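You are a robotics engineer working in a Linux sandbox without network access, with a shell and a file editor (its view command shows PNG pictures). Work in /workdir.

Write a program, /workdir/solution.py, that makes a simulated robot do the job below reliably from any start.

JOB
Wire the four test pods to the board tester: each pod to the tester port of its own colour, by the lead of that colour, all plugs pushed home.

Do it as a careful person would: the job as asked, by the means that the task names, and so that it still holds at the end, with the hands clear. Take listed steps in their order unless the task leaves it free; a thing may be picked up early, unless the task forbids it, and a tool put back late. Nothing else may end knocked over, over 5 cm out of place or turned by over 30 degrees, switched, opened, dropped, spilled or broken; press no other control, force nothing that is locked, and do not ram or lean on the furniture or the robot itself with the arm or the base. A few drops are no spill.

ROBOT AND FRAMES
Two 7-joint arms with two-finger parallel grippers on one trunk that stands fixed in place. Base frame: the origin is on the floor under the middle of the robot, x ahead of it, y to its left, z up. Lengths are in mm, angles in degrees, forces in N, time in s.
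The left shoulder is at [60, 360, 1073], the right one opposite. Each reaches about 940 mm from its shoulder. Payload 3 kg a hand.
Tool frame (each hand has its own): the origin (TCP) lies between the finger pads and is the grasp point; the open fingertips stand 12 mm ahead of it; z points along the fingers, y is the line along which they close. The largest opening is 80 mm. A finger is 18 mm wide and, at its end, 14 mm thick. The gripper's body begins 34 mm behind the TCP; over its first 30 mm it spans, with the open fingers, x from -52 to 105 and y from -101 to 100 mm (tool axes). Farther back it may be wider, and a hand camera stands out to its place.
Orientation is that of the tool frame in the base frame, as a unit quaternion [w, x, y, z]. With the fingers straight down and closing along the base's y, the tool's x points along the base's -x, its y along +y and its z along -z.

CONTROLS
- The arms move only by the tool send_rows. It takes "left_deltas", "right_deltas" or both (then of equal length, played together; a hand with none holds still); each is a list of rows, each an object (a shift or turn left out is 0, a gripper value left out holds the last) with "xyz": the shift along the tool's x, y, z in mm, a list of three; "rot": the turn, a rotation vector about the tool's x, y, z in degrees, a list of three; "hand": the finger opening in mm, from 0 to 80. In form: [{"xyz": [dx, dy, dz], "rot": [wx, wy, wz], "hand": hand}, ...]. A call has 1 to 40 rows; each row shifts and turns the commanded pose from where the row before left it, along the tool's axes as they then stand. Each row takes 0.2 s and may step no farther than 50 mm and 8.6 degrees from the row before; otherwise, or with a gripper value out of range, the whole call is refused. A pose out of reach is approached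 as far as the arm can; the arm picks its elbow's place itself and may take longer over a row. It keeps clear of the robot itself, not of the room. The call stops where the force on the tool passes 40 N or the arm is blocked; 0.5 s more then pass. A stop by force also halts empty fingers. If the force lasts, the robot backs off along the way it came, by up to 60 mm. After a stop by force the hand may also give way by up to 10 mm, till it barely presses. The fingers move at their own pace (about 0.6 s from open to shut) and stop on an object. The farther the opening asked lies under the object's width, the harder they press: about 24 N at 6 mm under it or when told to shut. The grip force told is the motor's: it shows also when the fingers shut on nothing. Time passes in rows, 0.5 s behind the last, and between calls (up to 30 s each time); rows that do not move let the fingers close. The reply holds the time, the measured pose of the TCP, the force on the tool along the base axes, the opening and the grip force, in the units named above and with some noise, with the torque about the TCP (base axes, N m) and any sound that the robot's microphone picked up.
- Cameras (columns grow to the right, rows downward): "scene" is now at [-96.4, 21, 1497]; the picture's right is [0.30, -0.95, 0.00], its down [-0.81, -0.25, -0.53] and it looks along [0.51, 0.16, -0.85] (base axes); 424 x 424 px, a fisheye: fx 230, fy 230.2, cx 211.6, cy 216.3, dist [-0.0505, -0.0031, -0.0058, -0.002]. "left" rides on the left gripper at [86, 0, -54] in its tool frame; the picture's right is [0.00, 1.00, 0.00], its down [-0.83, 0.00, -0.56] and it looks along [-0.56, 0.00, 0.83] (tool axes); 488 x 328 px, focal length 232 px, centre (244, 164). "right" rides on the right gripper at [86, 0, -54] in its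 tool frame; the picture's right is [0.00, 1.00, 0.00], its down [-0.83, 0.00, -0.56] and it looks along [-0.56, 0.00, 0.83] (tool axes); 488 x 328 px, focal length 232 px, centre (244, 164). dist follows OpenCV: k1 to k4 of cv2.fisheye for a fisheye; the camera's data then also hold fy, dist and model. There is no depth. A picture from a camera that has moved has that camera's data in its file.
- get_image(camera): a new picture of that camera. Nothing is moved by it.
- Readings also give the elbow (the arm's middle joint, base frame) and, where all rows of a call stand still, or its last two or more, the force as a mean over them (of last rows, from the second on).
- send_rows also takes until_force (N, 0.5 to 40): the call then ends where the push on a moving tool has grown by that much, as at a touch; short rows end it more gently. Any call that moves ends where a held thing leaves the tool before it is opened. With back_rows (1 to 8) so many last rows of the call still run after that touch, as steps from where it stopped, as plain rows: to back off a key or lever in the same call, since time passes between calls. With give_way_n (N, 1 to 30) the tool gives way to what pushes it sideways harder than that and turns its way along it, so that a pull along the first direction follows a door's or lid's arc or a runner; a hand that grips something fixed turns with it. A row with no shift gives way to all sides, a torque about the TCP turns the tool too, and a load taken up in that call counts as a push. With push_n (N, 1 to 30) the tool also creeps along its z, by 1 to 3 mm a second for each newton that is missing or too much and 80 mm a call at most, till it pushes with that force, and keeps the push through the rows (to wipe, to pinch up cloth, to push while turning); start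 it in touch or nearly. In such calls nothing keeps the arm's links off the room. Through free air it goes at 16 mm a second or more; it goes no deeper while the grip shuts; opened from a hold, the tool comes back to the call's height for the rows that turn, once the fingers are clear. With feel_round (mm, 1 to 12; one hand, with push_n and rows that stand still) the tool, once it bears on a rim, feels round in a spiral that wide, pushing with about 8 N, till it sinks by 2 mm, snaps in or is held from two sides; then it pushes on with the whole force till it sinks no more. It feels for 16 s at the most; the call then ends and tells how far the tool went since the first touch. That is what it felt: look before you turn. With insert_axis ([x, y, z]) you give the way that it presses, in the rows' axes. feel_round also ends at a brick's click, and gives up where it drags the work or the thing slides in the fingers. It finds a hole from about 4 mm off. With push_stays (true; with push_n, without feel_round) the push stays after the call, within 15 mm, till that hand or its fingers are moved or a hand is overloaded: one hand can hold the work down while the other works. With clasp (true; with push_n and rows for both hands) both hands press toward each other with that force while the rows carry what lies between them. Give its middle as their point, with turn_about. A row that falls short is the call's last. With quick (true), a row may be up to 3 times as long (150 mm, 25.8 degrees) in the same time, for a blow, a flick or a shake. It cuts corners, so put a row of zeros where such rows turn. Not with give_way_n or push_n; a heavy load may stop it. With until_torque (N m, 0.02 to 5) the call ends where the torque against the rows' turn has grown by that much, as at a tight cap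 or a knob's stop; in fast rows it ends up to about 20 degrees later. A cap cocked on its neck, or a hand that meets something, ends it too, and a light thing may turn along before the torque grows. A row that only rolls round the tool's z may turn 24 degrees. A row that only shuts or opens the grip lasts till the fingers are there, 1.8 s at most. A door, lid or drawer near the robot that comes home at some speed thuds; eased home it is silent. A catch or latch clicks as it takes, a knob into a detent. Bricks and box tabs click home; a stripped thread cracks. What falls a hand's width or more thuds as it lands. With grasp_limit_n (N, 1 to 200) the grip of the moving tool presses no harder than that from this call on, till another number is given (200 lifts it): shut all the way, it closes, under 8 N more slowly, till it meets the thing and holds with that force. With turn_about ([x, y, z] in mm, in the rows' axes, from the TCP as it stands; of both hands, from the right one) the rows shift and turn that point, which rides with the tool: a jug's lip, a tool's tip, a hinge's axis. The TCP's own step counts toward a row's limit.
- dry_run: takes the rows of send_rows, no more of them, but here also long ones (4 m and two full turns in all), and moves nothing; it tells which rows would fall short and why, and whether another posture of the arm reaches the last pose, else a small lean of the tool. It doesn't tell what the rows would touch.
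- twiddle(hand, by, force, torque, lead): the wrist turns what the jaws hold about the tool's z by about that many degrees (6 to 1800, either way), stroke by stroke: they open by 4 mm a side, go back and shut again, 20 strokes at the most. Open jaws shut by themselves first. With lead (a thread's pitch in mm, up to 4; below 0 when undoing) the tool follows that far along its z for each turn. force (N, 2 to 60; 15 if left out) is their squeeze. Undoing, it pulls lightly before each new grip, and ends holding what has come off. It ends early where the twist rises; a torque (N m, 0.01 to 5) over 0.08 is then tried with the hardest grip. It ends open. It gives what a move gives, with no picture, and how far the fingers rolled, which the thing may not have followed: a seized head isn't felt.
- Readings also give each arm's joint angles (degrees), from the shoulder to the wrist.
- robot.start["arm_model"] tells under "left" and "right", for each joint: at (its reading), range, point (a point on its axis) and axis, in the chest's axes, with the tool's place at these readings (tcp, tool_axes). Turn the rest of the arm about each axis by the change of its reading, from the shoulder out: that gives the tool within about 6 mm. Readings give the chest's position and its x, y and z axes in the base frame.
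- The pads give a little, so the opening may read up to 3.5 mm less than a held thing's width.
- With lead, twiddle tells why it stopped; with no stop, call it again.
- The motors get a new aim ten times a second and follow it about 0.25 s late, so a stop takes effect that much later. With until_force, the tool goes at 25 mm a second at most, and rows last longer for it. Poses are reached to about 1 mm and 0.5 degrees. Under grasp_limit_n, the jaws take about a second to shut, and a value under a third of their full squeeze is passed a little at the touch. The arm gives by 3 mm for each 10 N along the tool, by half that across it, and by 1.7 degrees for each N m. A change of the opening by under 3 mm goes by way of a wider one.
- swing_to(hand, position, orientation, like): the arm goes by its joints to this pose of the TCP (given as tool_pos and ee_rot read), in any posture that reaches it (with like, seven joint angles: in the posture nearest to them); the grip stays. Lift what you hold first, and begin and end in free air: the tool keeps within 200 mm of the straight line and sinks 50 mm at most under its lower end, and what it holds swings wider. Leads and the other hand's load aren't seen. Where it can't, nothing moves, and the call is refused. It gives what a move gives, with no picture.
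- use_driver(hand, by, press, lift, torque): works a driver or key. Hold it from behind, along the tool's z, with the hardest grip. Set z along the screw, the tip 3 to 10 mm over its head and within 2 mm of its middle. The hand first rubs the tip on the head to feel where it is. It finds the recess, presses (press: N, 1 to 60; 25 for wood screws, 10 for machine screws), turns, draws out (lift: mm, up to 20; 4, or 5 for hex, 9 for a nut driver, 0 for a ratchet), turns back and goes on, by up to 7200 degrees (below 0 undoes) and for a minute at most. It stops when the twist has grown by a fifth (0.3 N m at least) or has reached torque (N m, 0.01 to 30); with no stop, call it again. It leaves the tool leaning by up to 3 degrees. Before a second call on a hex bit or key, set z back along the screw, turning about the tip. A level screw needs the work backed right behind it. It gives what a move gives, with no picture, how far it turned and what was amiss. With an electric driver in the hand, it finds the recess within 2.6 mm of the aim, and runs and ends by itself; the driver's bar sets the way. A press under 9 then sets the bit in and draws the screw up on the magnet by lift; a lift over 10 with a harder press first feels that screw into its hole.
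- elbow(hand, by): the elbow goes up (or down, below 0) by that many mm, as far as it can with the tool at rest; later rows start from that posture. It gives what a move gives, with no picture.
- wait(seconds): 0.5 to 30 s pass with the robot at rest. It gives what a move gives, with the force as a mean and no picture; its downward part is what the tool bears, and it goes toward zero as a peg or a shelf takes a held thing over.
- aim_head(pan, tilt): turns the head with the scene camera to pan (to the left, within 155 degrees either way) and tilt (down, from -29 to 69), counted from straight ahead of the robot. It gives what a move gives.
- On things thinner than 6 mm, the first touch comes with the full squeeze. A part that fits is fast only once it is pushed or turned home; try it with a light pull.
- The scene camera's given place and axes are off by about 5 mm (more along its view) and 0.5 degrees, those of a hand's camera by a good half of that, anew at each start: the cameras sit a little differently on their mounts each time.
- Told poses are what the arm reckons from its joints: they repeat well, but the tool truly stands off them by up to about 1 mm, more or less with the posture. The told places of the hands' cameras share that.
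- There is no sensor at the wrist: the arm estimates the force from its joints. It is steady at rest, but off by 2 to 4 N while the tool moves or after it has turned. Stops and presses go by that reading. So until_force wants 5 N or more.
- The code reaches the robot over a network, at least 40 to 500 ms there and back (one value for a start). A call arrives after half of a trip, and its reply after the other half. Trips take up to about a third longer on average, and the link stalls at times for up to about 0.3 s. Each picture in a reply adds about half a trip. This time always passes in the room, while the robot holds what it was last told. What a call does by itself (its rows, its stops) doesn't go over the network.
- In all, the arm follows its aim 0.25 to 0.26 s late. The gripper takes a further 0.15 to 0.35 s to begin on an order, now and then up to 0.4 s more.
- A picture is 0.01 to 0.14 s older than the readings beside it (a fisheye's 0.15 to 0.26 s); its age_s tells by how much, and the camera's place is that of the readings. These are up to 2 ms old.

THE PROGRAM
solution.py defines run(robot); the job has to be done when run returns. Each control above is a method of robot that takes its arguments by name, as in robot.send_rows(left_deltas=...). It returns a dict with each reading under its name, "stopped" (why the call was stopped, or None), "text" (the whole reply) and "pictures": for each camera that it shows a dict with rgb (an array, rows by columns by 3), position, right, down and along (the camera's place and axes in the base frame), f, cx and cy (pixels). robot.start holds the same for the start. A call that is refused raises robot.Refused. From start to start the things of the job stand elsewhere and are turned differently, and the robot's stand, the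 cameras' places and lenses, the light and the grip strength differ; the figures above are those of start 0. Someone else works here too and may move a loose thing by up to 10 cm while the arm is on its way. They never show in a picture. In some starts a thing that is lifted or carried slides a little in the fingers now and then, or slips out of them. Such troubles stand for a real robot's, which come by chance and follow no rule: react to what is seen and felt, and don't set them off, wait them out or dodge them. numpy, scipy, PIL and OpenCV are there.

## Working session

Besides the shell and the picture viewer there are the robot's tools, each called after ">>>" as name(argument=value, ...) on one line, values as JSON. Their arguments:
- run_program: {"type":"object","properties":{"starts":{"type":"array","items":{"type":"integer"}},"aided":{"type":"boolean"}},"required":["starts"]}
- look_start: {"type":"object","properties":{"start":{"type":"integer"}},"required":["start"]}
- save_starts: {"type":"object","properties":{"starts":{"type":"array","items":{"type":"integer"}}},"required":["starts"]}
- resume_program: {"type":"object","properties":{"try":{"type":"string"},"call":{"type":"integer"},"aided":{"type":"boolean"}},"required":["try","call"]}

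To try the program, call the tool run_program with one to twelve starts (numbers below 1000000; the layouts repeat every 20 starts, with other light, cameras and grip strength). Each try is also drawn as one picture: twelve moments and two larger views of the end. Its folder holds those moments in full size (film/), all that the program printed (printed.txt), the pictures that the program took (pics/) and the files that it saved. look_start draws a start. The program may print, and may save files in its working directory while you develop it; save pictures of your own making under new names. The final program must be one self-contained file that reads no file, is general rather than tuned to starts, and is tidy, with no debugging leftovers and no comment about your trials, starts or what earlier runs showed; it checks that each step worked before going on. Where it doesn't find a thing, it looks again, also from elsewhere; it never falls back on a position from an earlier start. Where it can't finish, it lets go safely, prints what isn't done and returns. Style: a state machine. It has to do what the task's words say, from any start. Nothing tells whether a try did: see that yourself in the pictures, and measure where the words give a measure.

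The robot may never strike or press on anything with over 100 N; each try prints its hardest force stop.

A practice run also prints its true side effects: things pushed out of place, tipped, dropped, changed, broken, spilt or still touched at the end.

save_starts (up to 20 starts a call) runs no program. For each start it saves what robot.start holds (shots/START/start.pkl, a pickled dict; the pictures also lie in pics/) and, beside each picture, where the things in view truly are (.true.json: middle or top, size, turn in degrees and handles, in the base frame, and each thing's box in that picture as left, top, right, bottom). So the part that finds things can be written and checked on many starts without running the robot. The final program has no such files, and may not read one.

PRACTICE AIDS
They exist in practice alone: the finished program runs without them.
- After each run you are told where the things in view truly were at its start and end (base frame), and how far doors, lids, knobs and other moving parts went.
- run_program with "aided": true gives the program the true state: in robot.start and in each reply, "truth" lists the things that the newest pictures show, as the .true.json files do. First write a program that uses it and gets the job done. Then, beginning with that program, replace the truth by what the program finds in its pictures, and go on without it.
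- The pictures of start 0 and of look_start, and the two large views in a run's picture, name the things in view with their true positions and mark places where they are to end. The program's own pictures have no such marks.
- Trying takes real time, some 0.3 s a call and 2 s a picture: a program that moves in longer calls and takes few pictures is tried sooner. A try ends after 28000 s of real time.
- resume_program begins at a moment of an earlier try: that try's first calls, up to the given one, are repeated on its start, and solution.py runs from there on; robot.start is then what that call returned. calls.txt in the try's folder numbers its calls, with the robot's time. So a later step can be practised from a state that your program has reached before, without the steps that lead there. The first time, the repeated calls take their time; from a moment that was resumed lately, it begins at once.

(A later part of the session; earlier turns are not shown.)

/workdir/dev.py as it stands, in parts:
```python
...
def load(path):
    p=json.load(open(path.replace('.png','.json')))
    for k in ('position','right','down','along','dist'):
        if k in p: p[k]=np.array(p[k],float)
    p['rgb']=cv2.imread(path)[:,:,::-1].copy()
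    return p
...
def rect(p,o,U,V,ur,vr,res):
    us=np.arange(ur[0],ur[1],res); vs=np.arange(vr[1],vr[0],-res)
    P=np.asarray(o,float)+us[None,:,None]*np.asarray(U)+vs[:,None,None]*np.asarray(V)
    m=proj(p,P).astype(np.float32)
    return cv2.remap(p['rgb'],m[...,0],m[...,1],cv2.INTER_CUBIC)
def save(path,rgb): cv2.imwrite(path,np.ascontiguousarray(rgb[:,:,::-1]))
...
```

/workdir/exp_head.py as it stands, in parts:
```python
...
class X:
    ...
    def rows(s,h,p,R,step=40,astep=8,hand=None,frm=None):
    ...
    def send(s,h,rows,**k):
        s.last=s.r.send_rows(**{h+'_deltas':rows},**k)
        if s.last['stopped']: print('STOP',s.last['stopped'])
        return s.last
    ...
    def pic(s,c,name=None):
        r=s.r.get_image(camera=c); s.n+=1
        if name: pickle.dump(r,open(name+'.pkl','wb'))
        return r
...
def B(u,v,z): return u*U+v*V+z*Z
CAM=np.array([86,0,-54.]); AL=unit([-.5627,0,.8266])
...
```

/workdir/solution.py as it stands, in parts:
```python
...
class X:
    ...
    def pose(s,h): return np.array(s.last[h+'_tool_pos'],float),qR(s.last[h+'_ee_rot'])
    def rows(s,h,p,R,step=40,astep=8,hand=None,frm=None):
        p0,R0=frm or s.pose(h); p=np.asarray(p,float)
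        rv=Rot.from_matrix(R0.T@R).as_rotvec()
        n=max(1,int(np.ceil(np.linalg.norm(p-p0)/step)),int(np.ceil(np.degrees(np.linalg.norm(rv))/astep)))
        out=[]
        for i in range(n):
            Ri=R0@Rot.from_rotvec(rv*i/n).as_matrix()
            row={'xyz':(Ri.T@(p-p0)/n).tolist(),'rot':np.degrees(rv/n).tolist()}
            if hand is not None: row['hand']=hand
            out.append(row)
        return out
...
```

>>> run_program(starts=[0], aided=true)

```text
start 0: the program crashed; ended at 14 s after 9 calls; force stops 0; side effects: none; picture: runs/007_start0/film.png
truly, at the start (base frame, mm): white lead middle [390.0, 85.0, 763.0]; white plug middle [508.0, -38.0, 765.0], turned -136.0 degrees; red lead middle [434.0, 125.0, 763.0]; red plug middle [326.0, 257.0, 765.0], turned -141.0 degrees; red plug middle [541.0, -8.0, 765.0], turned -141.0 degrees; yellow lead middle [573.0, 58.0, 763.0]; yellow plug middle [445.0, 171.0, 766.0], turned -132.0 degrees; yellow plug middle [701.0, -55.0, 765.0], turned -132.0 degrees; blue lead middle [482.0, 147.0, 763.0]; blue plug middle [368.0, 274.0, 765.0], turned -138.0 degrees; blue plug middle [592.0, 17.0, 765.0], turned -143.0 degrees; hand brush middle [650.0, 340.0, 799.0], turned 143.0 degrees
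truly, at the end (base frame, mm): white lead middle [390.0, 85.0, 763.0]; white plug middle [508.0, -38.0, 765.0], turned -136.0 degrees; red lead middle [434.0, 125.0, 763.0]; red plug middle [326.0, 257.0, 765.0], turned -141.0 degrees; red plug middle [541.0, -8.0, 765.0], turned -141.0 degrees; yellow lead middle [573.0, 58.0, 763.0]; yellow plug middle [445.0, 171.0, 766.0], turned -132.0 degrees; yellow plug middle [701.0, -55.0, 765.0], turned -132.0 degrees; blue lead middle [482.0, 147.0, 763.0]; blue plug middle [368.0, 274.0, 765.0], turned -138.0 degrees; blue plug middle [592.0, 17.0, 765.0], turned -143.0 degrees; scorched mouse shell middle [870.0, 21.0, 774.0], turned 107.0 degrees; hand brush middle [650.0, 340.0, 799.0], turned 143.0 degrees
move right [ 707.1 -141.4  950. ] err [-0.4 -0.2 -0.1] 0.49 F [-1.1, 3.0, 2.8] w 23.9 J [20.2, 30.6, -1.9, 93.4, 1.4, 56.5, -27.3] t 2.4
0 0 [(16.1, 0.7), (13.8, 2.0), (12.4, 3.6), (12.4, 8.9)] lever [-2.  6.] ori err 0.5
Traceback (most recent call last):
  File "solution.py", line 65, in run
    x.send(h,x.rows(h,P+Z*z0,R)+[{},{}]); F0=x.last['right_mean force'][2]; T0=np.array(x.last['right_torque'])
                                             ~~~~~~^^^^^^^^^^^^^^^^^^^^
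KeyError: 'right_mean force'
```

```bash
cd /workdir; cat runs/007_start0/calls.txt; sed -i "s/x.last\['right_mean force'\]/x.last.get('right_mean force',x.last['right_contact_force'])/g" solution.py; sed -i "s/        out=\[\]\$/        out=[]; print('  at',np.round(x.pose(h)[0]-P-Z*z0,1) if 'P' in dir() else '')/" solution.py; python3 - <<'E'
s=open('/workdir/solution.py').read()
s=s.replace("        out=[]; print('  at',np.round(x.pose(h)[0]-P-Z*z0,1) if 'P' in dir() else '')\n        for i in range(n)","        out=[]\n        for i in range(n)")
s=s.replace("print('  at',np.round(x.pose(h)[0]-P-Z*z0,1) if 'P' in dir() else '')","print('  at',np.round(x.pose(h)[0]-P-Z*z0,1),x.last['right_joint angles'],'mean' in x.last['text'])")
open('/workdir/solution.py','w').write(s)
E
```

```text
1 2.4 s send_rows
2 4.6 s send_rows
3 5.8 s send_rows
4 7.0 s send_rows
5 8.2 s send_rows
6 9.4 s send_rows
7 10.6 s send_rows
8 12.7 s send_rows
9 13.5 s send_rows
```

>>> run_program(starts=[0], aided=true)

```text
start 0: the program ran to its end; ended at 166 s after 128 calls; force stops 0; side effects: none; picture: runs/008_start0/film.png
truly, at the start (base frame, mm): white lead middle [390.0, 85.0, 763.0]; white plug middle [508.0, -38.0, 765.0], turned -136.0 degrees; red lead middle [434.0, 125.0, 763.0]; red plug middle [326.0, 257.0, 765.0], turned -141.0 degrees; red plug middle [541.0, -8.0, 765.0], turned -141.0 degrees; yellow lead middle [573.0, 58.0, 763.0]; yellow plug middle [445.0, 171.0, 766.0], turned -132.0 degrees; yellow plug middle [701.0, -55.0, 765.0], turned -132.0 degrees; blue lead middle [482.0, 147.0, 763.0]; blue plug middle [368.0, 274.0, 765.0], turned -138.0 degrees; blue plug middle [592.0, 17.0, 765.0], turned -143.0 degrees; hand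 brush middle [650.0, 340.0, 799.0], turned 143.0 degrees
truly, at the end (base frame, mm): white lead middle [390.0, 85.0, 763.0]; white plug middle [508.0, -38.0, 765.0], turned -136.0 degrees; red lead middle [434.0, 125.0, 763.0]; red plug middle [326.0, 257.0, 765.0], turned -141.0 degrees; red plug middle [541.0, -8.0, 765.0], turned -141.0 degrees; yellow lead middle [573.0, 58.0, 763.0]; yellow plug middle [445.0, 171.0, 766.0], turned -132.0 degrees; yellow plug middle [701.0, -55.0, 765.0], turned -132.0 degrees; blue lead middle [482.0, 147.0, 763.0]; blue plug middle [368.0, 274.0, 765.0], turned -138.0 degrees; blue plug middle [592.0, 17.0, 765.0], turned -143.0 degrees; scorched mouse shell middle [870.0, 21.0, 774.0], turned 107.0 degrees; hand brush middle [650.0, 340.0, 799.0], turned 143.0 degrees
move right [ 707.1 -141.4  950. ] err [-0.4  0.3  0.1] 0.26 F [-0.7, 2.4, 2.5] w 23.9 J [20.2, 30.4, -1.9, 93.6, 1.5, 56.1, -27.3] t 2.4
  at [-0.8 -0.4  0.1] [19.2, 54.1, -0.7, 79.7, 1.0, 46.0, -27.1] True
0 0 [(16.3, 0.1), (14.0, 1.7), (12.4, 4.1), (12.4, 8.4)] lever [12. 15.] ori err 0.2
  at [-2.   0.2 23.1] [23.3, 75.5, -6.1, 33.6, -3.0, 91.9, -24.1] False
25 0 [(17.8, 1.7), (15.6, 0.7), (14.7, 6.4), (14.7, 9.8)] lever [  6. -24.] ori err 2.1
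  at [-0.1 -0.5  0.1] [8.6, 49.7, 11.5, 97.8, 18.5, 11.9, -47.9] True
-25 0 [(17.7, -0.6), (14.9, 0.5), (14.9, 4.9), (14.9, 9.0)] lever [ -9. -12.] ori err 0.2
  at [-0.3 -0.3 -0.1] [-4.0, 52.5, 26.3, 101.6, 20.9, 0.0, -58.4] True
-35 0 [(18.6, 2.2), (15.7, 1.1), (15.2, 4.9), (15.2, 9.2)] lever [-35.  -4.] ori err 0.2
  at [-0.2 -0.7  0. ] [-18.3, 59.4, 42.4, 105.2, 16.2, -10.9, -66.2] True
-45 0 [(35.4, 2.4), (32.8, 1.5), (32.1, 5.6), (31.0, 8.4)] lever [  6. -90.] ori err 1.0
  at [-0.5  0.1  0.2] [12.7, 66.6, -4.0, 56.1, 32.6, 81.0, 43.3] True
35 0 [(17.9, 0.9), (15.7, 1.9), (15.3, 4.8), (15.3, 10.4)] lever [-10. -14.] ori err 0.2
  at [ 0.1 -0.2  0.5] [7.9, 80.0, 0.4, 33.5, 34.3, 96.2, 47.8] True
45 0 [(17.6, 0.7), (15.5, 0.8), (15.0, 3.8), (15.0, 9.8)] lever [-5.  9.] ori err 0.2
  at [-2.4 -0.5 24.4] [5.0, 82.9, 8.0, 26.1, 29.6, 102.1, 51.4] False
52 0 [(19.0, 1.2), (16.5, 0.3), (14.7, 2.6), (14.6, 7.6)] lever [ 6. -7.] ori err 3.4
  at [-4.8 -3.5 20.4] [-1.2, 85.2, 31.0, 25.6, 8.7, 102.3, 55.4] False
60 0 [(26.9, 0.5), (24.7, -1.0), (21.8, -0.7), (18.9, -0.4)] lever [-633.  -37.] ori err 9.8
  at [-2.6 -2.4 21.6] [15.4, 77.0, 10.7, 28.9, -12.1, 100.7, 66.0] False
0 30 [(27.3, 0.1), (24.9, -0.4), (22.9, 3.1), (22.7, 8.2)] lever [-26.   7.] ori err 11.0
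  at [-8.   1.8 26.6] [16.4, 77.4, 1.9, 27.8, 2.4, 101.9, 63.1] False
45 12 [(30.9, 0.5), (31.0, 0.4), (29.1, 0.3), (27.1, 0.7)] lever [167. 265.] ori err 30.4
move right [ 730.4 -156.2  887.1] err [ 0.6  0.2 -0.5] 0.0 F [1.1, -3.2, -1.7] w 23.9 J [14.8, 68.9, 2.8, 33.2, 1.3, 105.1, 62.4] t 166.1
```

```bash
cd /workdir; cat exp_head.py > solution.py; cat >> solution.py <<'E'
import json
def ori(al,a,roll=0):
    al=np.radians(al); z=a*np.sin(al)-Z*np.cos(al); xx=a*np.cos(al)+Z*np.sin(al)
    return Rot.from_rotvec(a*np.radians(roll)).as_matrix()@np.stack([xx,np.cross(z,xx),z],1)
def run(robot):
    x=X(robot); h='right'
    br=[t for t in robot.start['truth'] if t['name']=='hand brush'][0]['centre']
    d=np.array(br)-[650,340,799]; uc=274+d@U; vr=512+d@V
    T=[]
    def shot(c,R):
        p=np.asarray(c)-R@CAM
        x.send(h,x.rows(h,p,R)+[{},{}]); e=np.linalg.norm(x.pose(h)[0]-p)
        if e>3: print('short',len(T),round(e),x.last['right_joint angles'])
        T.append(x.pic(h)['truth'])
    x.send('left',x.rows('left',[330,560,1130],x.pose('left')[1]))
    X0=np.array([1.,0,0])
    shot([370,-100,1180],ori(0,-X0))
    shot([400,100,1180],ori(5,-X0))
    shot(B(uc,vr-150,1090),ori(12,-V))
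    for du in (160,0,-160): shot(B(uc+du,vr-110,965),ori(10,-V))
    shot(B(uc-120,vr-40,985),ori(25,-U))
    shot(B(uc+20,vr-40,985),ori(25,-U))
    shot(B(uc,vr-190,910),ori(-25,-V))
    shot(B(uc-20,vr-40,985),ori(25,U))
    shot(B(uc+120,vr-40,985),ori(25,U))
    json.dump({'uc':uc,'vr':vr,'truth':T},open('truth.json','w'))
E
```

```text
(no output)
```

>>> run_program(starts=[0,1,2,3,4,5,6,7,8,9], aided=true)

```text
start 0: the program ran to its end; ended at 30 s after 23 calls; force stops 0; side effects: none; picture: runs/009_start0/film.png
truly, at the start (base frame, mm): white lead middle [390.0, 85.0, 763.0]; white plug middle [508.0, -38.0, 765.0], turned -136.0 degrees; red lead middle [434.0, 125.0, 763.0]; red plug middle [326.0, 257.0, 765.0], turned -141.0 degrees; red plug middle [541.0, -8.0, 765.0], turned -141.0 degrees; yellow lead middle [573.0, 58.0, 763.0]; yellow plug middle [445.0, 171.0, 766.0], turned -132.0 degrees; yellow plug middle [701.0, -55.0, 765.0], turned -132.0 degrees; blue lead middle [482.0, 147.0, 763.0]; blue plug middle [368.0, 274.0, 765.0], turned -138.0 degrees; blue plug middle [592.0, 17.0, 765.0], turned -143.0 degrees; hand brush middle [650.0, 340.0, 799.0], turned 143.0 degrees
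truly, at the end (base frame, mm): white lead middle [390.0, 85.0, 763.0]; white plug middle [508.0, -38.0, 765.0], turned -136.0 degrees; red lead middle [434.0, 125.0, 763.0]; red plug middle [326.0, 257.0, 765.0], turned -141.0 degrees; red plug middle [541.0, -8.0, 765.0], turned -141.0 degrees; yellow lead middle [573.0, 58.0, 763.0]; yellow plug middle [445.0, 171.0, 766.0], turned -132.0 degrees; yellow plug middle [701.0, -55.0, 765.0], turned -132.0 degrees; blue lead middle [482.0, 147.0, 763.0]; blue plug middle [368.0, 274.0, 765.0], turned -138.0 degrees; blue plug middle [592.0, 17.0, 765.0], turned -143.0 degrees; hand brush middle [650.0, 340.0, 799.0], turned 143.0 degrees; scorched mouse shell middle [870.0, 21.0, 774.0], turned 107.0 degrees

start 1: the program ran to its end; ended at 33 s after 23 calls; force stops 0; side effects: none; picture: runs/009_start1/film.png
truly, at the start (base frame, mm): white lead middle [558.0, -59.0, 763.0]; white plug middle [693.0, -164.0, 765.0], turned -128.0 degrees; red lead middle [500.0, 24.0, 763.0]; red plug middle [611.0, -106.0, 769.0], turned -142.0 degrees; yellow lead middle [582.0, 14.0, 763.0]; yellow plug middle [711.0, -97.0, 765.0], turned -131.0 degrees; blue lead middle [500.0, 122.0, 763.0]; blue plug middle [627.0, 8.0, 765.0], turned -132.0 degrees; hand brush middle [686.0, 304.0, 799.0], turned 143.0 degrees; scorched mouse shell middle [905.0, -14.0, 774.0], turned 107.0 degrees
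truly, at the end (base frame, mm): white lead middle [558.0, -59.0, 763.0]; white plug middle [424.0, 47.0, 765.0], turned -128.0 degrees; red lead middle [500.0, 24.0, 763.0]; red plug middle [611.0, -106.0, 769.0], turned -142.0 degrees; yellow lead middle [582.0, 14.0, 763.0]; yellow plug middle [453.0, 126.0, 765.0], turned -131.0 degrees; yellow plug middle [711.0, -97.0, 765.0], turned -131.0 degrees; blue lead middle [500.0, 122.0, 763.0]; blue plug middle [627.0, 8.0, 765.0], turned -132.0 degrees; hand brush middle [686.0, 304.0, 799.0], turned 143.0 degrees; scorched mouse shell middle [905.0, -14.0, 774.0], turned 107.0 degrees

start 2: the program ran to its end; ended at 39 s after 23 calls; force stops 0; side effects: none; picture: runs/009_start2/film.png
truly, at the start (base frame, mm): white lead middle [591.0, -129.0, 763.0]; white plug middle [447.0, -41.0, 765.0], turned -127.0 degrees; white plug middle [735.0, -219.0, 765.0], turned -118.0 degrees; red lead middle [534.0, -77.0, 764.0]; red plug middle [422.0, 49.0, 765.0], turned -136.0 degrees; red plug middle [647.0, -203.0, 765.0], turned -138.0 degrees; yellow lead middle [546.0, -36.0, 763.0]; yellow plug middle [432.0, 90.0, 765.0], turned -138.0 degrees; yellow plug middle [665.0, -157.0, 765.0], turned -133.0 degrees; blue lead middle [573.0, -9.0, 763.0]; blue plug middle [458.0, 117.0, 765.0], turned -138.0 degrees; blue plug middle [687.0, -135.0, 765.0], turned -138.0 degrees; hand brush middle [721.0, 198.0, 799.0], turned 143.0 degrees
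truly, at the end (base frame, mm): white lead middle [591.0, -129.0, 763.0]; white plug middle [447.0, -41.0, 765.0], turned -127.0 degrees; white plug middle [735.0, -219.0, 765.0], turned -118.0 degrees; red lead middle [534.0, -77.0, 764.0]; red plug middle [647.0, -203.0, 765.0], turned -138.0 degrees; yellow lead middle [546.0, -36.0, 763.0]; yellow plug middle [432.0, 90.0, 765.0], turned -138.0 degrees; yellow plug middle [665.0, -157.0, 765.0], turned -133.0 degrees; blue lead middle [573.0, -9.0, 763.0]; blue plug middle [458.0, 117.0, 765.0], turned -138.0 degrees; blue plug middle [687.0, -135.0, 765.0], turned -138.0 degrees; hand brush middle [721.0, 198.0, 799.0], turned 143.0 degrees; scorched mouse shell middle [940.0, -120.0, 774.0], turned 107.0 degrees

start 3: the program ran to its end; ended at 31 s after 23 calls; force stops 0; side effects: none; picture: runs/009_start3/film.png
truly, at the start (base frame, mm): white lead middle [507.0, -40.0, 763.0]; white plug middle [381.0, 75.0, 765.0], turned -132.0 degrees; white plug middle [629.0, -160.0, 765.0], turned -138.0 degrees; red lead middle [577.0, -68.0, 763.0]; red plug middle [461.0, 58.0, 765.0], turned -139.0 degrees; red plug middle [687.0, -197.0, 765.0], turned -148.0 degrees; yellow lead middle [610.0, -32.0, 763.0]; yellow plug middle [484.0, 79.0, 766.0], turned -121.0 degrees; yellow plug middle [722.0, -159.0, 765.0], turned -141.0 degrees; blue lead middle [529.0, 70.0, 763.0]; blue plug middle [399.0, 179.0, 765.0], turned -129.0 degrees; blue plug middle [663.0, -34.0, 766.0], turned -127.0 degrees; hand brush middle [721.0, 269.0, 799.0], turned 143.0 degrees; scorched mouse shell middle [940.0, -50.0, 774.0], turned 107.0 degrees
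truly, at the end (base frame, mm): white lead middle [507.0, -40.0, 763.0]; white plug middle [381.0, 75.0, 765.0], turned -132.0 degrees; white plug middle [629.0, -160.0, 765.0], turned -138.0 degrees; red lead middle [577.0, -68.0, 763.0]; red plug middle [461.0, 58.0, 765.0], turned -139.0 degrees; red plug middle [687.0, -197.0, 765.0], turned -148.0 degrees; yellow lead middle [610.0, -32.0, 763.0]; yellow plug middle [484.0, 79.0, 766.0], turned -121.0 degrees; yellow plug middle [722.0, -159.0, 765.0], turned -141.0 degrees; blue lead middle [529.0, 70.0, 763.0]; blue plug middle [399.0, 179.0, 765.0], turned -129.0 degrees; blue plug middle [663.0, -34.0, 766.0], turned -127.0 degrees; hand brush middle [721.0, 269.0, 799.0], turned 143.0 degrees; scorched mouse shell middle [940.0, -50.0, 774.0], turned 107.0 degrees

start 4: the program ran to its end; ended at 32 s after 23 calls; force stops 0; side effects: none; picture: runs/009_start4/film.png
truly, at the start (base frame, mm): white lead middle [486.0, -27.0, 763.0]; white plug middle [366.0, 95.0, 765.0], turned -136.0 degrees; white plug middle [605.0, -149.0, 765.0], turned -136.0 degrees; red lead middle [486.0, 27.0, 763.0]; red plug middle [363.0, 145.0, 765.0], turned -134.0 degrees; red plug middle [609.0, -91.0, 765.0], turned -134.0 degrees; yellow lead middle [612.0, -1.0, 763.0]; yellow plug middle [486.0, 114.0, 765.0], turned -132.0 degrees; yellow plug middle [739.0, -116.0, 765.0], turned -132.0 degrees; blue lead middle [509.0, 120.0, 763.0]; blue plug middle [388.0, 240.0, 765.0], turned -135.0 degrees; blue plug middle [629.0, -1.0, 765.0], turned -135.0 degrees; hand brush middle [686.0, 304.0, 799.0], turned 143.0 degrees; scorched mouse shell middle [905.0, -14.0, 774.0], turned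 107.0 degrees
truly, at the end (base frame, mm): white lead middle [486.0, -27.0, 763.0]; white plug middle [366.0, 95.0, 765.0], turned -136.0 degrees; white plug middle [605.0, -149.0, 765.0], turned -136.0 degrees; red lead middle [486.0, 27.0, 763.0]; red plug middle [363.0, 145.0, 765.0], turned -134.0 degrees; red plug middle [609.0, -91.0, 765.0], turned -134.0 degrees; yellow lead middle [612.0, -1.0, 763.0]; yellow plug middle [486.0, 114.0, 765.0], turned -132.0 degrees; yellow plug middle [739.0, -116.0, 765.0], turned -132.0 degrees; blue lead middle [509.0, 120.0, 763.0]; blue plug middle [388.0, 240.0, 765.0], turned -135.0 degrees; blue plug middle [629.0, -1.0, 765.0], turned -135.0 degrees; hand brush middle [686.0, 304.0, 799.0], turned 143.0 degrees

start 5: the program ran to its end; ended at 32 s after 23 calls; force stops 0; side effects: none; picture: runs/009_start5/film.png
truly, at the start (base frame, mm): white lead middle [572.0, -37.0, 763.0]; white plug middle [447.0, 79.0, 765.0], turned -133.0 degrees; white plug middle [697.0, -154.0, 765.0], turned -133.0 degrees; red lead middle [630.0, -19.0, 763.0]; red plug middle [511.0, 103.0, 765.0], turned -136.0 degrees; red plug middle [749.0, -141.0, 765.0], turned -136.0 degrees; yellow lead middle [702.0, -21.0, 763.0]; yellow plug middle [582.0, 99.0, 766.0], turned -133.0 degrees; yellow plug middle [818.0, -145.0, 765.0], turned -136.0 degrees; blue lead middle [626.0, 70.0, 763.0]; blue plug middle [508.0, 192.0, 765.0], turned -136.0 degrees; blue plug middle [743.0, -54.0, 766.0], turned -139.0 degrees; hand brush middle [792.0, 269.0, 799.0], turned 143.0 degrees
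truly, at the end (base frame, mm): white lead middle [572.0, -37.0, 763.0]; white plug middle [447.0, 79.0, 765.0], turned -133.0 degrees; white plug middle [697.0, -154.0, 765.0], turned -133.0 degrees; red lead middle [630.0, -19.0, 763.0]; red plug middle [511.0, 103.0, 765.0], turned -136.0 degrees; red plug middle [749.0, -141.0, 765.0], turned -136.0 degrees; yellow lead middle [702.0, -21.0, 763.0]; yellow plug middle [582.0, 99.0, 766.0], turned -133.0 degrees; yellow plug middle [818.0, -145.0, 765.0], turned -136.0 degrees; blue lead middle [626.0, 70.0, 763.0]; blue plug middle [508.0, 192.0, 765.0], turned -136.0 degrees; blue plug middle [743.0, -54.0, 766.0], turned -139.0 degrees; hand brush middle [792.0, 269.0, 799.0], turned 143.0 degrees; scorched mouse shell middle [1011.0, -50.0, 774.0], turned 107.0 degrees
short 3 58 [23.9, 70.8, 13.7, 24.6, -15.4, 95.0, -15.6]

start 6: the program ran to its end; ended at 33 s after 23 calls; force stops 0; side effects: none; picture: runs/009_start6/film.png
truly, at the start (base frame, mm): white lead middle [421.0, -35.0, 763.0]; white plug middle [298.0, 83.0, 765.0], turned -134.0 degrees; white plug middle [544.0, -153.0, 765.0], turned -134.0 degrees; red lead middle [430.0, 28.0, 763.0]; red plug middle [304.0, 144.0, 765.0], turned -133.0 degrees; red plug middle [555.0, -87.0, 765.0], turned -133.0 degrees; yellow lead middle [511.0, 2.0, 763.0]; yellow plug middle [637.0, -113.0, 765.0], turned -132.0 degrees; blue lead middle [472.0, 101.0, 763.0]; blue plug middle [591.0, -21.0, 765.0], turned -136.0 degrees; hand brush middle [650.0, 269.0, 799.0], turned 143.0 degrees; reject bin middle [884.0, 431.0, 800.0], turned 132.0 degrees; scorched mouse shell middle [870.0, -50.0, 774.0], turned 107.0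 degrees
truly, at the end (base frame, mm): white lead middle [421.0, -35.0, 763.0]; white plug middle [298.0, 83.0, 765.0], turned -134.0 degrees; white plug middle [544.0, -153.0, 765.0], turned -134.0 degrees; red lead middle [430.0, 28.0, 763.0]; red plug middle [304.0, 144.0, 765.0], turned -133.0 degrees; red plug middle [555.0, -87.0, 765.0], turned -133.0 degrees; yellow lead middle [511.0, 2.0, 763.0]; yellow plug middle [637.0, -113.0, 765.0], turned -132.0 degrees; blue lead middle [472.0, 101.0, 763.0]; blue plug middle [591.0, -21.0, 765.0], turned -136.0 degrees; hand brush middle [650.0, 269.0, 799.0], turned 143.0 degrees; scorched mouse shell middle [870.0, -50.0, 774.0], turned 107.0 degrees

start 7: the program ran to its end; ended at 30 s after 23 calls; force stops 0; side effects: none; picture: runs/009_start7/film.png
truly, at the start (base frame, mm): white lead middle [484.0, -97.0, 763.0]; white plug middle [359.0, 18.0, 765.0], turned -133.0 degrees; white plug middle [610.0, -212.0, 765.0], turned -133.0 degrees; red lead middle [587.0, -90.0, 763.0]; red plug middle [499.0, 55.0, 768.0], turned -158.0 degrees; red plug middle [702.0, -215.0, 765.0], turned -135.0 degrees; yellow lead middle [481.0, 0.0, 763.0]; yellow plug middle [347.0, 106.0, 765.0], turned -128.0 degrees; yellow plug middle [614.0, -105.0, 766.0], turned -130.0 degrees; blue lead middle [512.0, 26.0, 763.0]; blue plug middle [378.0, 131.0, 765.0], turned -128.0 degrees; blue plug middle [645.0, -80.0, 765.0], turned -128.0 degrees; hand brush middle [686.0, 234.0, 799.0], turned 143.0 degrees
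truly, at the end (base frame, mm): white lead middle [484.0, -97.0, 763.0]; white plug middle [359.0, 18.0, 765.0], turned -133.0 degrees; white plug middle [610.0, -212.0, 765.0], turned -133.0 degrees; red lead middle [587.0, -90.0, 763.0]; red plug middle [499.0, 55.0, 768.0], turned -158.0 degrees; yellow lead middle [481.0, 0.0, 763.0]; yellow plug middle [347.0, 106.0, 765.0], turned -128.0 degrees; yellow plug middle [614.0, -105.0, 766.0], turned -130.0 degrees; blue lead middle [512.0, 26.0, 763.0]; blue plug middle [378.0, 131.0, 765.0], turned -128.0 degrees; blue plug middle [645.0, -80.0, 765.0], turned -128.0 degrees; hand brush middle [686.0, 234.0, 799.0], turned 143.0 degrees; scorched mouse shell middle [905.0, -85.0, 774.0], turned 107.0 degrees

start 8: the program ran to its end; ended at 37 s after 23 calls; force stops 0; side effects: none; picture: runs/009_start8/film.png
truly, at the start (base frame, mm): white lead middle [601.0, -64.0, 763.0]; white plug middle [487.0, 62.0, 765.0], turned -138.0 degrees; white plug middle [716.0, -191.0, 765.0], turned -138.0 degrees; red lead middle [653.0, -47.0, 763.0]; red plug middle [533.0, 74.0, 765.0], turned -135.0 degrees; red plug middle [772.0, -169.0, 765.0], turned -135.0 degrees; yellow lead middle [740.0, -47.0, 764.0]; yellow plug middle [622.0, 74.0, 766.0], turned -135.0 degrees; yellow plug middle [858.0, -169.0, 765.0], turned -137.0 degrees; blue lead middle [667.0, 54.0, 763.0]; blue plug middle [538.0, 162.0, 765.0], turned -125.0 degrees; blue plug middle [789.0, -65.0, 765.0], turned -138.0 degrees; hand brush middle [827.0, 234.0, 799.0], turned 143.0 degrees
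truly, at the end (base frame, mm): white lead middle [601.0, -64.0, 763.0]; white plug middle [487.0, 62.0, 765.0], turned -138.0 degrees; white plug middle [716.0, -191.0, 765.0], turned -138.0 degrees; red lead middle [653.0, -47.0, 763.0]; red plug middle [533.0, 74.0, 765.0], turned -135.0 degrees; red plug middle [772.0, -169.0, 765.0], turned -135.0 degrees; yellow lead middle [740.0, -47.0, 764.0]; yellow plug middle [622.0, 74.0, 766.0], turned -135.0 degrees; yellow plug middle [858.0, -169.0, 765.0], turned -137.0 degrees; blue lead middle [667.0, 54.0, 763.0]; blue plug middle [538.0, 162.0, 765.0], turned -125.0 degrees; blue plug middle [789.0, -65.0, 765.0], turned -138.0 degrees; hand brush middle [827.0, 234.0, 799.0], turned 143.0 degrees; scorched mouse shell middle [1047.0, -85.0, 774.0], turned 107.0 degrees
short 3 103 [21.9, 68.4, 17.1, 25.3, -18.8, 97.8, -16.1]
short 7 9 [17.7, 73.2, 10.6, 26.9, 12.9, 90.6, 65.8]

start 9: the program ran to its end; ended at 31 s after 23 calls; force stops 0; side effects: none; picture: runs/009_start9/film.png
truly, at the start (base frame, mm): white lead middle [580.0, -97.0, 764.0]; white plug middle [432.0, -14.0, 766.0], turned -118.0 degrees; white plug middle [721.0, -192.0, 765.0], turned -126.0 degrees; red lead middle [460.0, -10.0, 763.0]; red plug middle [348.0, 118.0, 765.0], turned -138.0 degrees; red plug middle [568.0, -142.0, 767.0], turned -141.0 degrees; yellow lead middle [523.0, -68.0, 763.0]; yellow plug middle [393.0, 35.0, 766.0], turned -115.0 degrees; yellow plug middle [624.0, -204.0, 765.0], turned -148.0 degrees; blue lead middle [516.0, 19.0, 763.0]; blue plug middle [645.0, -93.0, 765.0], turned -132.0 degrees; hand brush middle [686.0, 234.0, 799.0], turned 143.0 degrees; scorched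 mouse shell middle [905.0, -85.0, 774.0], turned 107.0 degrees
truly, at the end (base frame, mm): white lead middle [580.0, -97.0, 764.0]; white plug middle [432.0, -14.0, 766.0], turned -118.0 degrees; red lead middle [460.0, -10.0, 763.0]; red plug middle [348.0, 118.0, 765.0], turned -138.0 degrees; red plug middle [568.0, -142.0, 767.0], turned -141.0 degrees; yellow lead middle [523.0, -68.0, 763.0]; yellow plug middle [393.0, 35.0, 766.0], turned -115.0 degrees; yellow plug middle [624.0, -204.0, 765.0], turned -148.0 degrees; blue lead middle [516.0, 19.0, 763.0]; blue plug middle [645.0, -93.0, 765.0], turned -132.0 degrees; hand brush middle [686.0, 234.0, 799.0], turned 143.0 degrees; scorched mouse shell middle [905.0, -85.0, 774.0], turned 107.0 degrees
```

>>> run_program(starts=[10,11,12,13,14,15,16,17,18,19], aided=true)

```text
start 10: the program ran to its end; ended at 32 s after 23 calls; force stops 0; side effects: none; picture: runs/010_start10/film.png
truly, at the start (base frame, mm): white lead middle [458.0, -70.0, 763.0]; white plug middle [575.0, -194.0, 765.0], turned -137.0 degrees; red lead middle [512.0, -65.0, 763.0]; red plug middle [627.0, -191.0, 765.0], turned -137.0 degrees; yellow lead middle [595.0, -63.0, 763.0]; yellow plug middle [510.0, 85.0, 765.0], turned -155.0 degrees; yellow plug middle [696.0, -199.0, 765.0], turned -142.0 degrees; blue lead middle [486.0, 44.0, 763.0]; blue plug middle [611.0, -70.0, 766.0], turned -130.0 degrees; hand brush middle [686.0, 234.0, 799.0], turned 143.0 degrees
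truly, at the end (base frame, mm): white lead middle [458.0, -70.0, 763.0]; white plug middle [575.0, -194.0, 765.0], turned -137.0 degrees; red lead middle [512.0, -65.0, 763.0]; red plug middle [627.0, -191.0, 765.0], turned -137.0 degrees; yellow lead middle [595.0, -63.0, 763.0]; yellow plug middle [510.0, 85.0, 765.0], turned -155.0 degrees; blue lead middle [486.0, 44.0, 763.0]; blue plug middle [611.0, -70.0, 766.0], turned -130.0 degrees; hand brush middle [686.0, 234.0, 799.0], turned 143.0 degrees; scorched mouse shell middle [905.0, -85.0, 774.0], turned 107.0 degrees

start 11: the program ran to its end; ended at 32 s after 23 calls; force stops 0; side effects: none; picture: runs/010_start11/film.png
truly, at the start (base frame, mm): white lead middle [626.0, -132.0, 763.0]; white plug middle [497.0, -22.0, 765.0], turned -130.0 degrees; white plug middle [756.0, -243.0, 765.0], turned -130.0 degrees; red lead middle [583.0, -63.0, 763.0]; red plug middle [457.0, 53.0, 765.0], turned -133.0 degrees; red plug middle [708.0, -179.0, 765.0], turned -133.0 degrees; yellow lead middle [669.0, -90.0, 763.0]; yellow plug middle [541.0, 23.0, 765.0], turned -132.0 degrees; yellow plug middle [797.0, -203.0, 765.0], turned -132.0 degrees; blue lead middle [627.0, -2.0, 763.0]; blue plug middle [505.0, 117.0, 765.0], turned -134.0 degrees; blue plug middle [749.0, -122.0, 765.0], turned -134.0 degrees; hand brush middle [792.0, 198.0, 799.0], turned 143.0 degrees
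truly, at the end (base frame, mm): white lead middle [626.0, -132.0, 763.0]; white plug middle [497.0, -22.0, 765.0], turned -130.0 degrees; white plug middle [756.0, -243.0, 765.0], turned -130.0 degrees; red lead middle [583.0, -63.0, 763.0]; red plug middle [457.0, 53.0, 765.0], turned -133.0 degrees; red plug middle [708.0, -179.0, 765.0], turned -133.0 degrees; yellow lead middle [669.0, -90.0, 763.0]; yellow plug middle [541.0, 23.0, 765.0], turned -132.0 degrees; yellow plug middle [797.0, -203.0, 765.0], turned -132.0 degrees; blue lead middle [627.0, -2.0, 763.0]; blue plug middle [505.0, 117.0, 765.0], turned -134.0 degrees; blue plug middle [749.0, -122.0, 765.0], turned -134.0 degrees; hand brush middle [792.0, 198.0, 799.0], turned 143.0 degrees; scorched mouse shell middle [1011.0, -120.0, 774.0], turned 107.0 degrees

start 12: the program ran to its end; ended at 35 s after 23 calls; force stops 0; side effects: none; picture: runs/010_start12/film.png
truly, at the start (base frame, mm): white lead middle [525.0, -80.0, 763.0]; white plug middle [645.0, -201.0, 765.0], turned -135.0 degrees; red lead middle [616.0, -94.0, 763.0]; red plug middle [488.0, 20.0, 765.0], turned -132.0 degrees; red plug middle [743.0, -207.0, 765.0], turned -132.0 degrees; yellow lead middle [720.0, -93.0, 763.0]; yellow plug middle [607.0, 34.0, 765.0], turned -148.0 degrees; yellow plug middle [851.0, -202.0, 765.0], turned -130.0 degrees; blue lead middle [611.0, -25.0, 763.0]; blue plug middle [478.0, 82.0, 765.0], turned -130.0 degrees; blue plug middle [740.0, -137.0, 765.0], turned -132.0 degrees; hand brush middle [792.0, 198.0, 799.0], turned 143.0 degrees
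truly, at the end (base frame, mm): white lead middle [525.0, -80.0, 763.0]; white plug middle [645.0, -201.0, 765.0], turned -135.0 degrees; red lead middle [616.0, -94.0, 763.0]; red plug middle [743.0, -207.0, 765.0], turned -132.0 degrees; yellow lead middle [720.0, -93.0, 763.0]; yellow plug middle [607.0, 34.0, 765.0], turned -148.0 degrees; yellow plug middle [851.0, -202.0, 765.0], turned -130.0 degrees; blue lead middle [611.0, -25.0, 763.0]; blue plug middle [740.0, -137.0, 765.0], turned -132.0 degrees; hand brush middle [792.0, 198.0, 799.0], turned 143.0 degrees; scorched mouse shell middle [1011.0, -120.0, 774.0], turned 107.0 degrees

start 13: the program ran to its end; ended at 37 s after 23 calls; force stops 0; side effects: none; picture: runs/010_start13/film.png
truly, at the start (base frame, mm): white lead middle [601.0, -122.0, 763.0]; white plug middle [474.0, -9.0, 765.0], turned -132.0 degrees; white plug middle [729.0, -236.0, 765.0], turned -132.0 degrees; red lead middle [538.0, -5.0, 763.0]; red plug middle [417.0, 116.0, 765.0], turned -135.0 degrees; red plug middle [659.0, -125.0, 765.0], turned -135.0 degrees; yellow lead middle [672.0, -42.0, 763.0]; yellow plug middle [544.0, 71.0, 765.0], turned -132.0 degrees; yellow plug middle [799.0, -156.0, 765.0], turned -132.0 degrees; blue lead middle [602.0, 47.0, 763.0]; blue plug middle [481.0, 167.0, 765.0], turned -135.0 degrees; blue plug middle [724.0, -73.0, 765.0], turned -135.0 degrees; hand brush middle [756.0, 234.0, 799.0], turned 143.0 degrees
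truly, at the end (base frame, mm): white lead middle [601.0, -122.0, 763.0]; white plug middle [474.0, -9.0, 765.0], turned -132.0 degrees; white plug middle [729.0, -236.0, 765.0], turned -132.0 degrees; red lead middle [538.0, -5.0, 763.0]; red plug middle [417.0, 116.0, 765.0], turned -135.0 degrees; red plug middle [659.0, -125.0, 765.0], turned -135.0 degrees; yellow lead middle [672.0, -42.0, 763.0]; yellow plug middle [544.0, 71.0, 765.0], turned -132.0 degrees; yellow plug middle [799.0, -156.0, 765.0], turned -132.0 degrees; blue lead middle [602.0, 47.0, 763.0]; blue plug middle [481.0, 167.0, 765.0], turned -135.0 degrees; blue plug middle [724.0, -73.0, 765.0], turned -135.0 degrees; hand brush middle [756.0, 234.0, 799.0], turned 143.0 degrees; scorched mouse shell middle [976.0, -85.0, 774.0], turned 107.0 degrees

start 14: the program ran to its end; ended at 36 s after 23 calls; force stops 0; side effects: none; picture: runs/010_start14/film.png
truly, at the start (base frame, mm): white lead middle [568.0, -114.0, 763.0]; white plug middle [699.0, -223.0, 765.0], turned -131.0 degrees; red lead middle [448.0, -3.0, 763.0]; red plug middle [563.0, -128.0, 765.0], turned -137.0 degrees; yellow lead middle [506.0, -3.0, 763.0]; yellow plug middle [624.0, -126.0, 765.0], turned -136.0 degrees; blue lead middle [570.0, -8.0, 763.0]; blue plug middle [447.0, 111.0, 765.0], turned -134.0 degrees; blue plug middle [692.0, -126.0, 765.0], turned -134.0 degrees; hand brush middle [686.0, 234.0, 799.0], turned 143.0 degrees
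truly, at the end (base frame, mm): white lead middle [568.0, -114.0, 763.0]; red lead middle [448.0, -3.0, 763.0]; red plug middle [563.0, -128.0, 765.0], turned -137.0 degrees; yellow lead middle [506.0, -3.0, 763.0]; yellow plug middle [624.0, -126.0, 765.0], turned -136.0 degrees; blue lead middle [570.0, -8.0, 763.0]; blue plug middle [447.0, 111.0, 765.0], turned -134.0 degrees; blue plug middle [692.0, -126.0, 765.0], turned -134.0 degrees; hand brush middle [686.0, 234.0, 799.0], turned 143.0 degrees; scorched mouse shell middle [905.0, -85.0, 774.0], turned 107.0 degrees

start 15: the program ran to its end; ended at 31 s after 23 calls; force stops 0; side effects: none; picture: runs/010_start15/film.png
truly, at the start (base frame, mm): white lead middle [563.0, 14.0, 763.0]; white plug middle [441.0, 132.0, 765.0], turned -135.0 degrees; white plug middle [688.0, -103.0, 765.0], turned -130.0 degrees; red lead middle [499.0, 62.0, 763.0]; red plug middle [636.0, -39.0, 766.0], turned -128.0 degrees; yellow lead middle [566.0, 99.0, 763.0]; yellow plug middle [449.0, 222.0, 765.0], turned -136.0 degrees; yellow plug middle [684.0, -24.0, 765.0], turned -136.0 degrees; blue lead middle [627.0, 97.0, 763.0]; blue plug middle [505.0, 217.0, 765.0], turned -134.0 degrees; blue plug middle [748.0, -22.0, 765.0], turned -134.0 degrees; hand brush middle [721.0, 340.0, 799.0], turned 143.0 degrees
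truly, at the end (base frame, mm): white lead middle [563.0, 14.0, 763.0]; white plug middle [441.0, 132.0, 765.0], turned -135.0 degrees; white plug middle [688.0, -103.0, 765.0], turned -130.0 degrees; red lead middle [499.0, 62.0, 763.0]; red plug middle [636.0, -39.0, 766.0], turned -128.0 degrees; yellow lead middle [566.0, 99.0, 763.0]; yellow plug middle [449.0, 222.0, 765.0], turned -136.0 degrees; yellow plug middle [684.0, -24.0, 765.0], turned -136.0 degrees; blue lead middle [627.0, 97.0, 763.0]; blue plug middle [505.0, 217.0, 765.0], turned -134.0 degrees; blue plug middle [748.0, -22.0, 765.0], turned -134.0 degrees; hand brush middle [721.0, 340.0, 799.0], turned 143.0 degrees; scorched mouse shell middle [940.0, 21.0, 774.0], turned 107.0 degrees

start 16: the program ran to its end; ended at 35 s after 23 calls; force stops 0; side effects: none; picture: runs/010_start16/film.png
truly, at the start (base frame, mm): white lead middle [531.0, -96.0, 763.0]; white plug middle [399.0, 11.0, 765.0], turned -133.0 degrees; white plug middle [662.0, -205.0, 765.0], turned -129.0 degrees; red lead middle [477.0, -40.0, 764.0]; red plug middle [580.0, -175.0, 765.0], turned -141.0 degrees; yellow lead middle [531.0, -11.0, 763.0]; yellow plug middle [410.0, 110.0, 765.0], turned -135.0 degrees; yellow plug middle [652.0, -131.0, 765.0], turned -135.0 degrees; blue lead middle [541.0, 26.0, 763.0]; blue plug middle [421.0, 147.0, 765.0], turned -135.0 degrees; blue plug middle [662.0, -94.0, 765.0], turned -135.0 degrees; hand brush middle [686.0, 234.0, 799.0], turned 143.0 degrees
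truly, at the end (base frame, mm): white lead middle [531.0, -96.0, 763.0]; white plug middle [399.0, 11.0, 765.0], turned -133.0 degrees; white plug middle [662.0, -205.0, 765.0], turned -129.0 degrees; red lead middle [477.0, -40.0, 764.0]; red plug middle [580.0, -175.0, 765.0], turned -141.0 degrees; yellow lead middle [531.0, -11.0, 763.0]; yellow plug middle [410.0, 110.0, 765.0], turned -135.0 degrees; yellow plug middle [652.0, -131.0, 765.0], turned -135.0 degrees; blue lead middle [541.0, 26.0, 763.0]; blue plug middle [421.0, 147.0, 765.0], turned -135.0 degrees; blue plug middle [662.0, -94.0, 765.0], turned -135.0 degrees; hand brush middle [686.0, 234.0, 799.0], turned 143.0 degrees

start 17: the program ran to its end; ended at 33 s after 23 calls; force stops 0; side effects: none; picture: runs/010_start17/film.png
truly, at the start (base frame, mm): white lead middle [434.0, 25.0, 763.0]; white plug middle [314.0, 146.0, 765.0], turned -135.0 degrees; white plug middle [554.0, -96.0, 765.0], turned -135.0 degrees; red lead middle [515.0, 14.0, 763.0]; red plug middle [640.0, -101.0, 765.0], turned -133.0 degrees; yellow lead middle [531.0, 60.0, 763.0]; yellow plug middle [652.0, -60.0, 765.0], turned -135.0 degrees; blue lead middle [538.0, 109.0, 763.0]; blue plug middle [658.0, -13.0, 765.0], turned -135.0 degrees; hand brush middle [686.0, 304.0, 799.0], turned 143.0 degrees; scorched mouse shell middle [905.0, -14.0, 774.0], turned 107.0 degrees
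truly, at the end (base frame, mm): white lead middle [434.0, 25.0, 763.0]; white plug middle [314.0, 146.0, 765.0], turned -135.0 degrees; white plug middle [554.0, -96.0, 765.0], turned -135.0 degrees; red lead middle [515.0, 14.0, 763.0]; red plug middle [640.0, -101.0, 765.0], turned -133.0 degrees; yellow lead middle [531.0, 60.0, 763.0]; yellow plug middle [652.0, -60.0, 765.0], turned -135.0 degrees; blue lead middle [538.0, 109.0, 763.0]; blue plug middle [658.0, -13.0, 765.0], turned -135.0 degrees; hand brush middle [686.0, 304.0, 799.0], turned 143.0 degrees; scorched mouse shell middle [905.0, -14.0, 774.0], turned 107.0 degrees

start 18: the program ran to its end; ended at 29 s after 23 calls; force stops 0; side effects: none; picture: runs/010_start18/film.png
truly, at the start (base frame, mm): white lead middle [524.0, 15.0, 763.0]; white plug middle [401.0, 133.0, 765.0], turned -134.0 degrees; white plug middle [647.0, -103.0, 765.0], turned -134.0 degrees; red lead middle [524.0, 79.0, 763.0]; red plug middle [402.0, 198.0, 765.0], turned -134.0 degrees; red plug middle [646.0, -39.0, 765.0], turned -134.0 degrees; yellow lead middle [566.0, 95.0, 763.0]; yellow plug middle [446.0, 216.0, 765.0], turned -135.0 degrees; yellow plug middle [687.0, -25.0, 765.0], turned -135.0 degrees; blue lead middle [554.0, 168.0, 763.0]; blue plug middle [676.0, 49.0, 765.0], turned -135.0 degrees; hand brush middle [721.0, 340.0, 799.0], turned 143.0 degrees
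truly, at the end (base frame, mm): white lead middle [524.0, 15.0, 763.0]; white plug middle [647.0, -103.0, 765.0], turned -134.0 degrees; red lead middle [524.0, 79.0, 763.0]; red plug middle [646.0, -39.0, 765.0], turned -134.0 degrees; yellow lead middle [566.0, 95.0, 763.0]; yellow plug middle [446.0, 216.0, 765.0], turned -135.0 degrees; yellow plug middle [687.0, -25.0, 765.0], turned -135.0 degrees; blue lead middle [554.0, 168.0, 763.0]; blue plug middle [676.0, 49.0, 765.0], turned -135.0 degrees; hand brush middle [721.0, 340.0, 799.0], turned 143.0 degrees; scorched mouse shell middle [940.0, 21.0, 774.0], turned 107.0 degrees

start 19: the program ran to its end; ended at 34 s after 23 calls; force stops 0; side effects: none; picture: runs/010_start19/film.png
truly, at the start (base frame, mm): white lead middle [495.0, -103.0, 763.0]; white plug middle [369.0, 12.0, 765.0], turned -132.0 degrees; white plug middle [620.0, -218.0, 765.0], turned -132.0 degrees; red lead middle [465.0, 23.0, 763.0]; red plug middle [361.0, 158.0, 765.0], turned -143.0 degrees; red plug middle [569.0, -113.0, 765.0], turned -143.0 degrees; yellow lead middle [559.0, -29.0, 763.0]; yellow plug middle [456.0, 107.0, 769.0], turned -146.0 degrees; yellow plug middle [675.0, -154.0, 765.0], turned -134.0 degrees; blue lead middle [548.0, 29.0, 763.0]; blue plug middle [427.0, 150.0, 766.0], turned -133.0 degrees; blue plug middle [669.0, -92.0, 765.0], turned -135.0 degrees; hand brush middle [686.0, 234.0, 799.0], turned 143.0 degrees
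truly, at the end (base frame, mm): white lead middle [495.0, -103.0, 763.0]; white plug middle [369.0, 12.0, 765.0], turned -132.0 degrees; white plug middle [620.0, -218.0, 765.0], turned -132.0 degrees; red lead middle [465.0, 23.0, 763.0]; red plug middle [361.0, 158.0, 765.0], turned -143.0 degrees; red plug middle [569.0, -113.0, 765.0], turned -143.0 degrees; yellow lead middle [559.0, -29.0, 763.0]; yellow plug middle [456.0, 107.0, 769.0], turned -146.0 degrees; yellow plug middle [675.0, -154.0, 765.0], turned -134.0 degrees; blue lead middle [548.0, 29.0, 763.0]; blue plug middle [427.0, 150.0, 766.0], turned -133.0 degrees; blue plug middle [669.0, -92.0, 765.0], turned -135.0 degrees; hand brush middle [686.0, 234.0, 799.0], turned 143.0 degrees; scorched mouse shell middle [905.0, -85.0, 774.0], turned 107.0 degrees
```

```bash
cd /workdir; cat >> dev.py <<'E'
def dataset(s):
    d=(glob.glob(f'/workdir/runs/009_start{s}/')+glob.glob(f'/workdir/runs/010_start{s}/'))[0]
    fs=sorted(f for f in glob.glob(d+'pics/*right.png') if '/000_' not in f)
    return [load(f) for f in fs],json.load(open(d+'truth.json'))
E
python3 - <<'E'
from dev import *
ims=[]
for s in range(20):
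    ps,t=dataset(s)
    im=rect(ps[2],U*t['uc']+V*t['vr']+Z*768,U,V,(-290,340),(-235,30),1.3)
    im=np.ascontiguousarray(im); cv2.putText(im,str(s),(3,200),0,.6,(255,255,255),2); ims.append(im)
save('v/a.png',np.vstack([np.hstack(ims[i:i+4]) for i in range(0,20,4)]))
E
```

```text
(no output)
```

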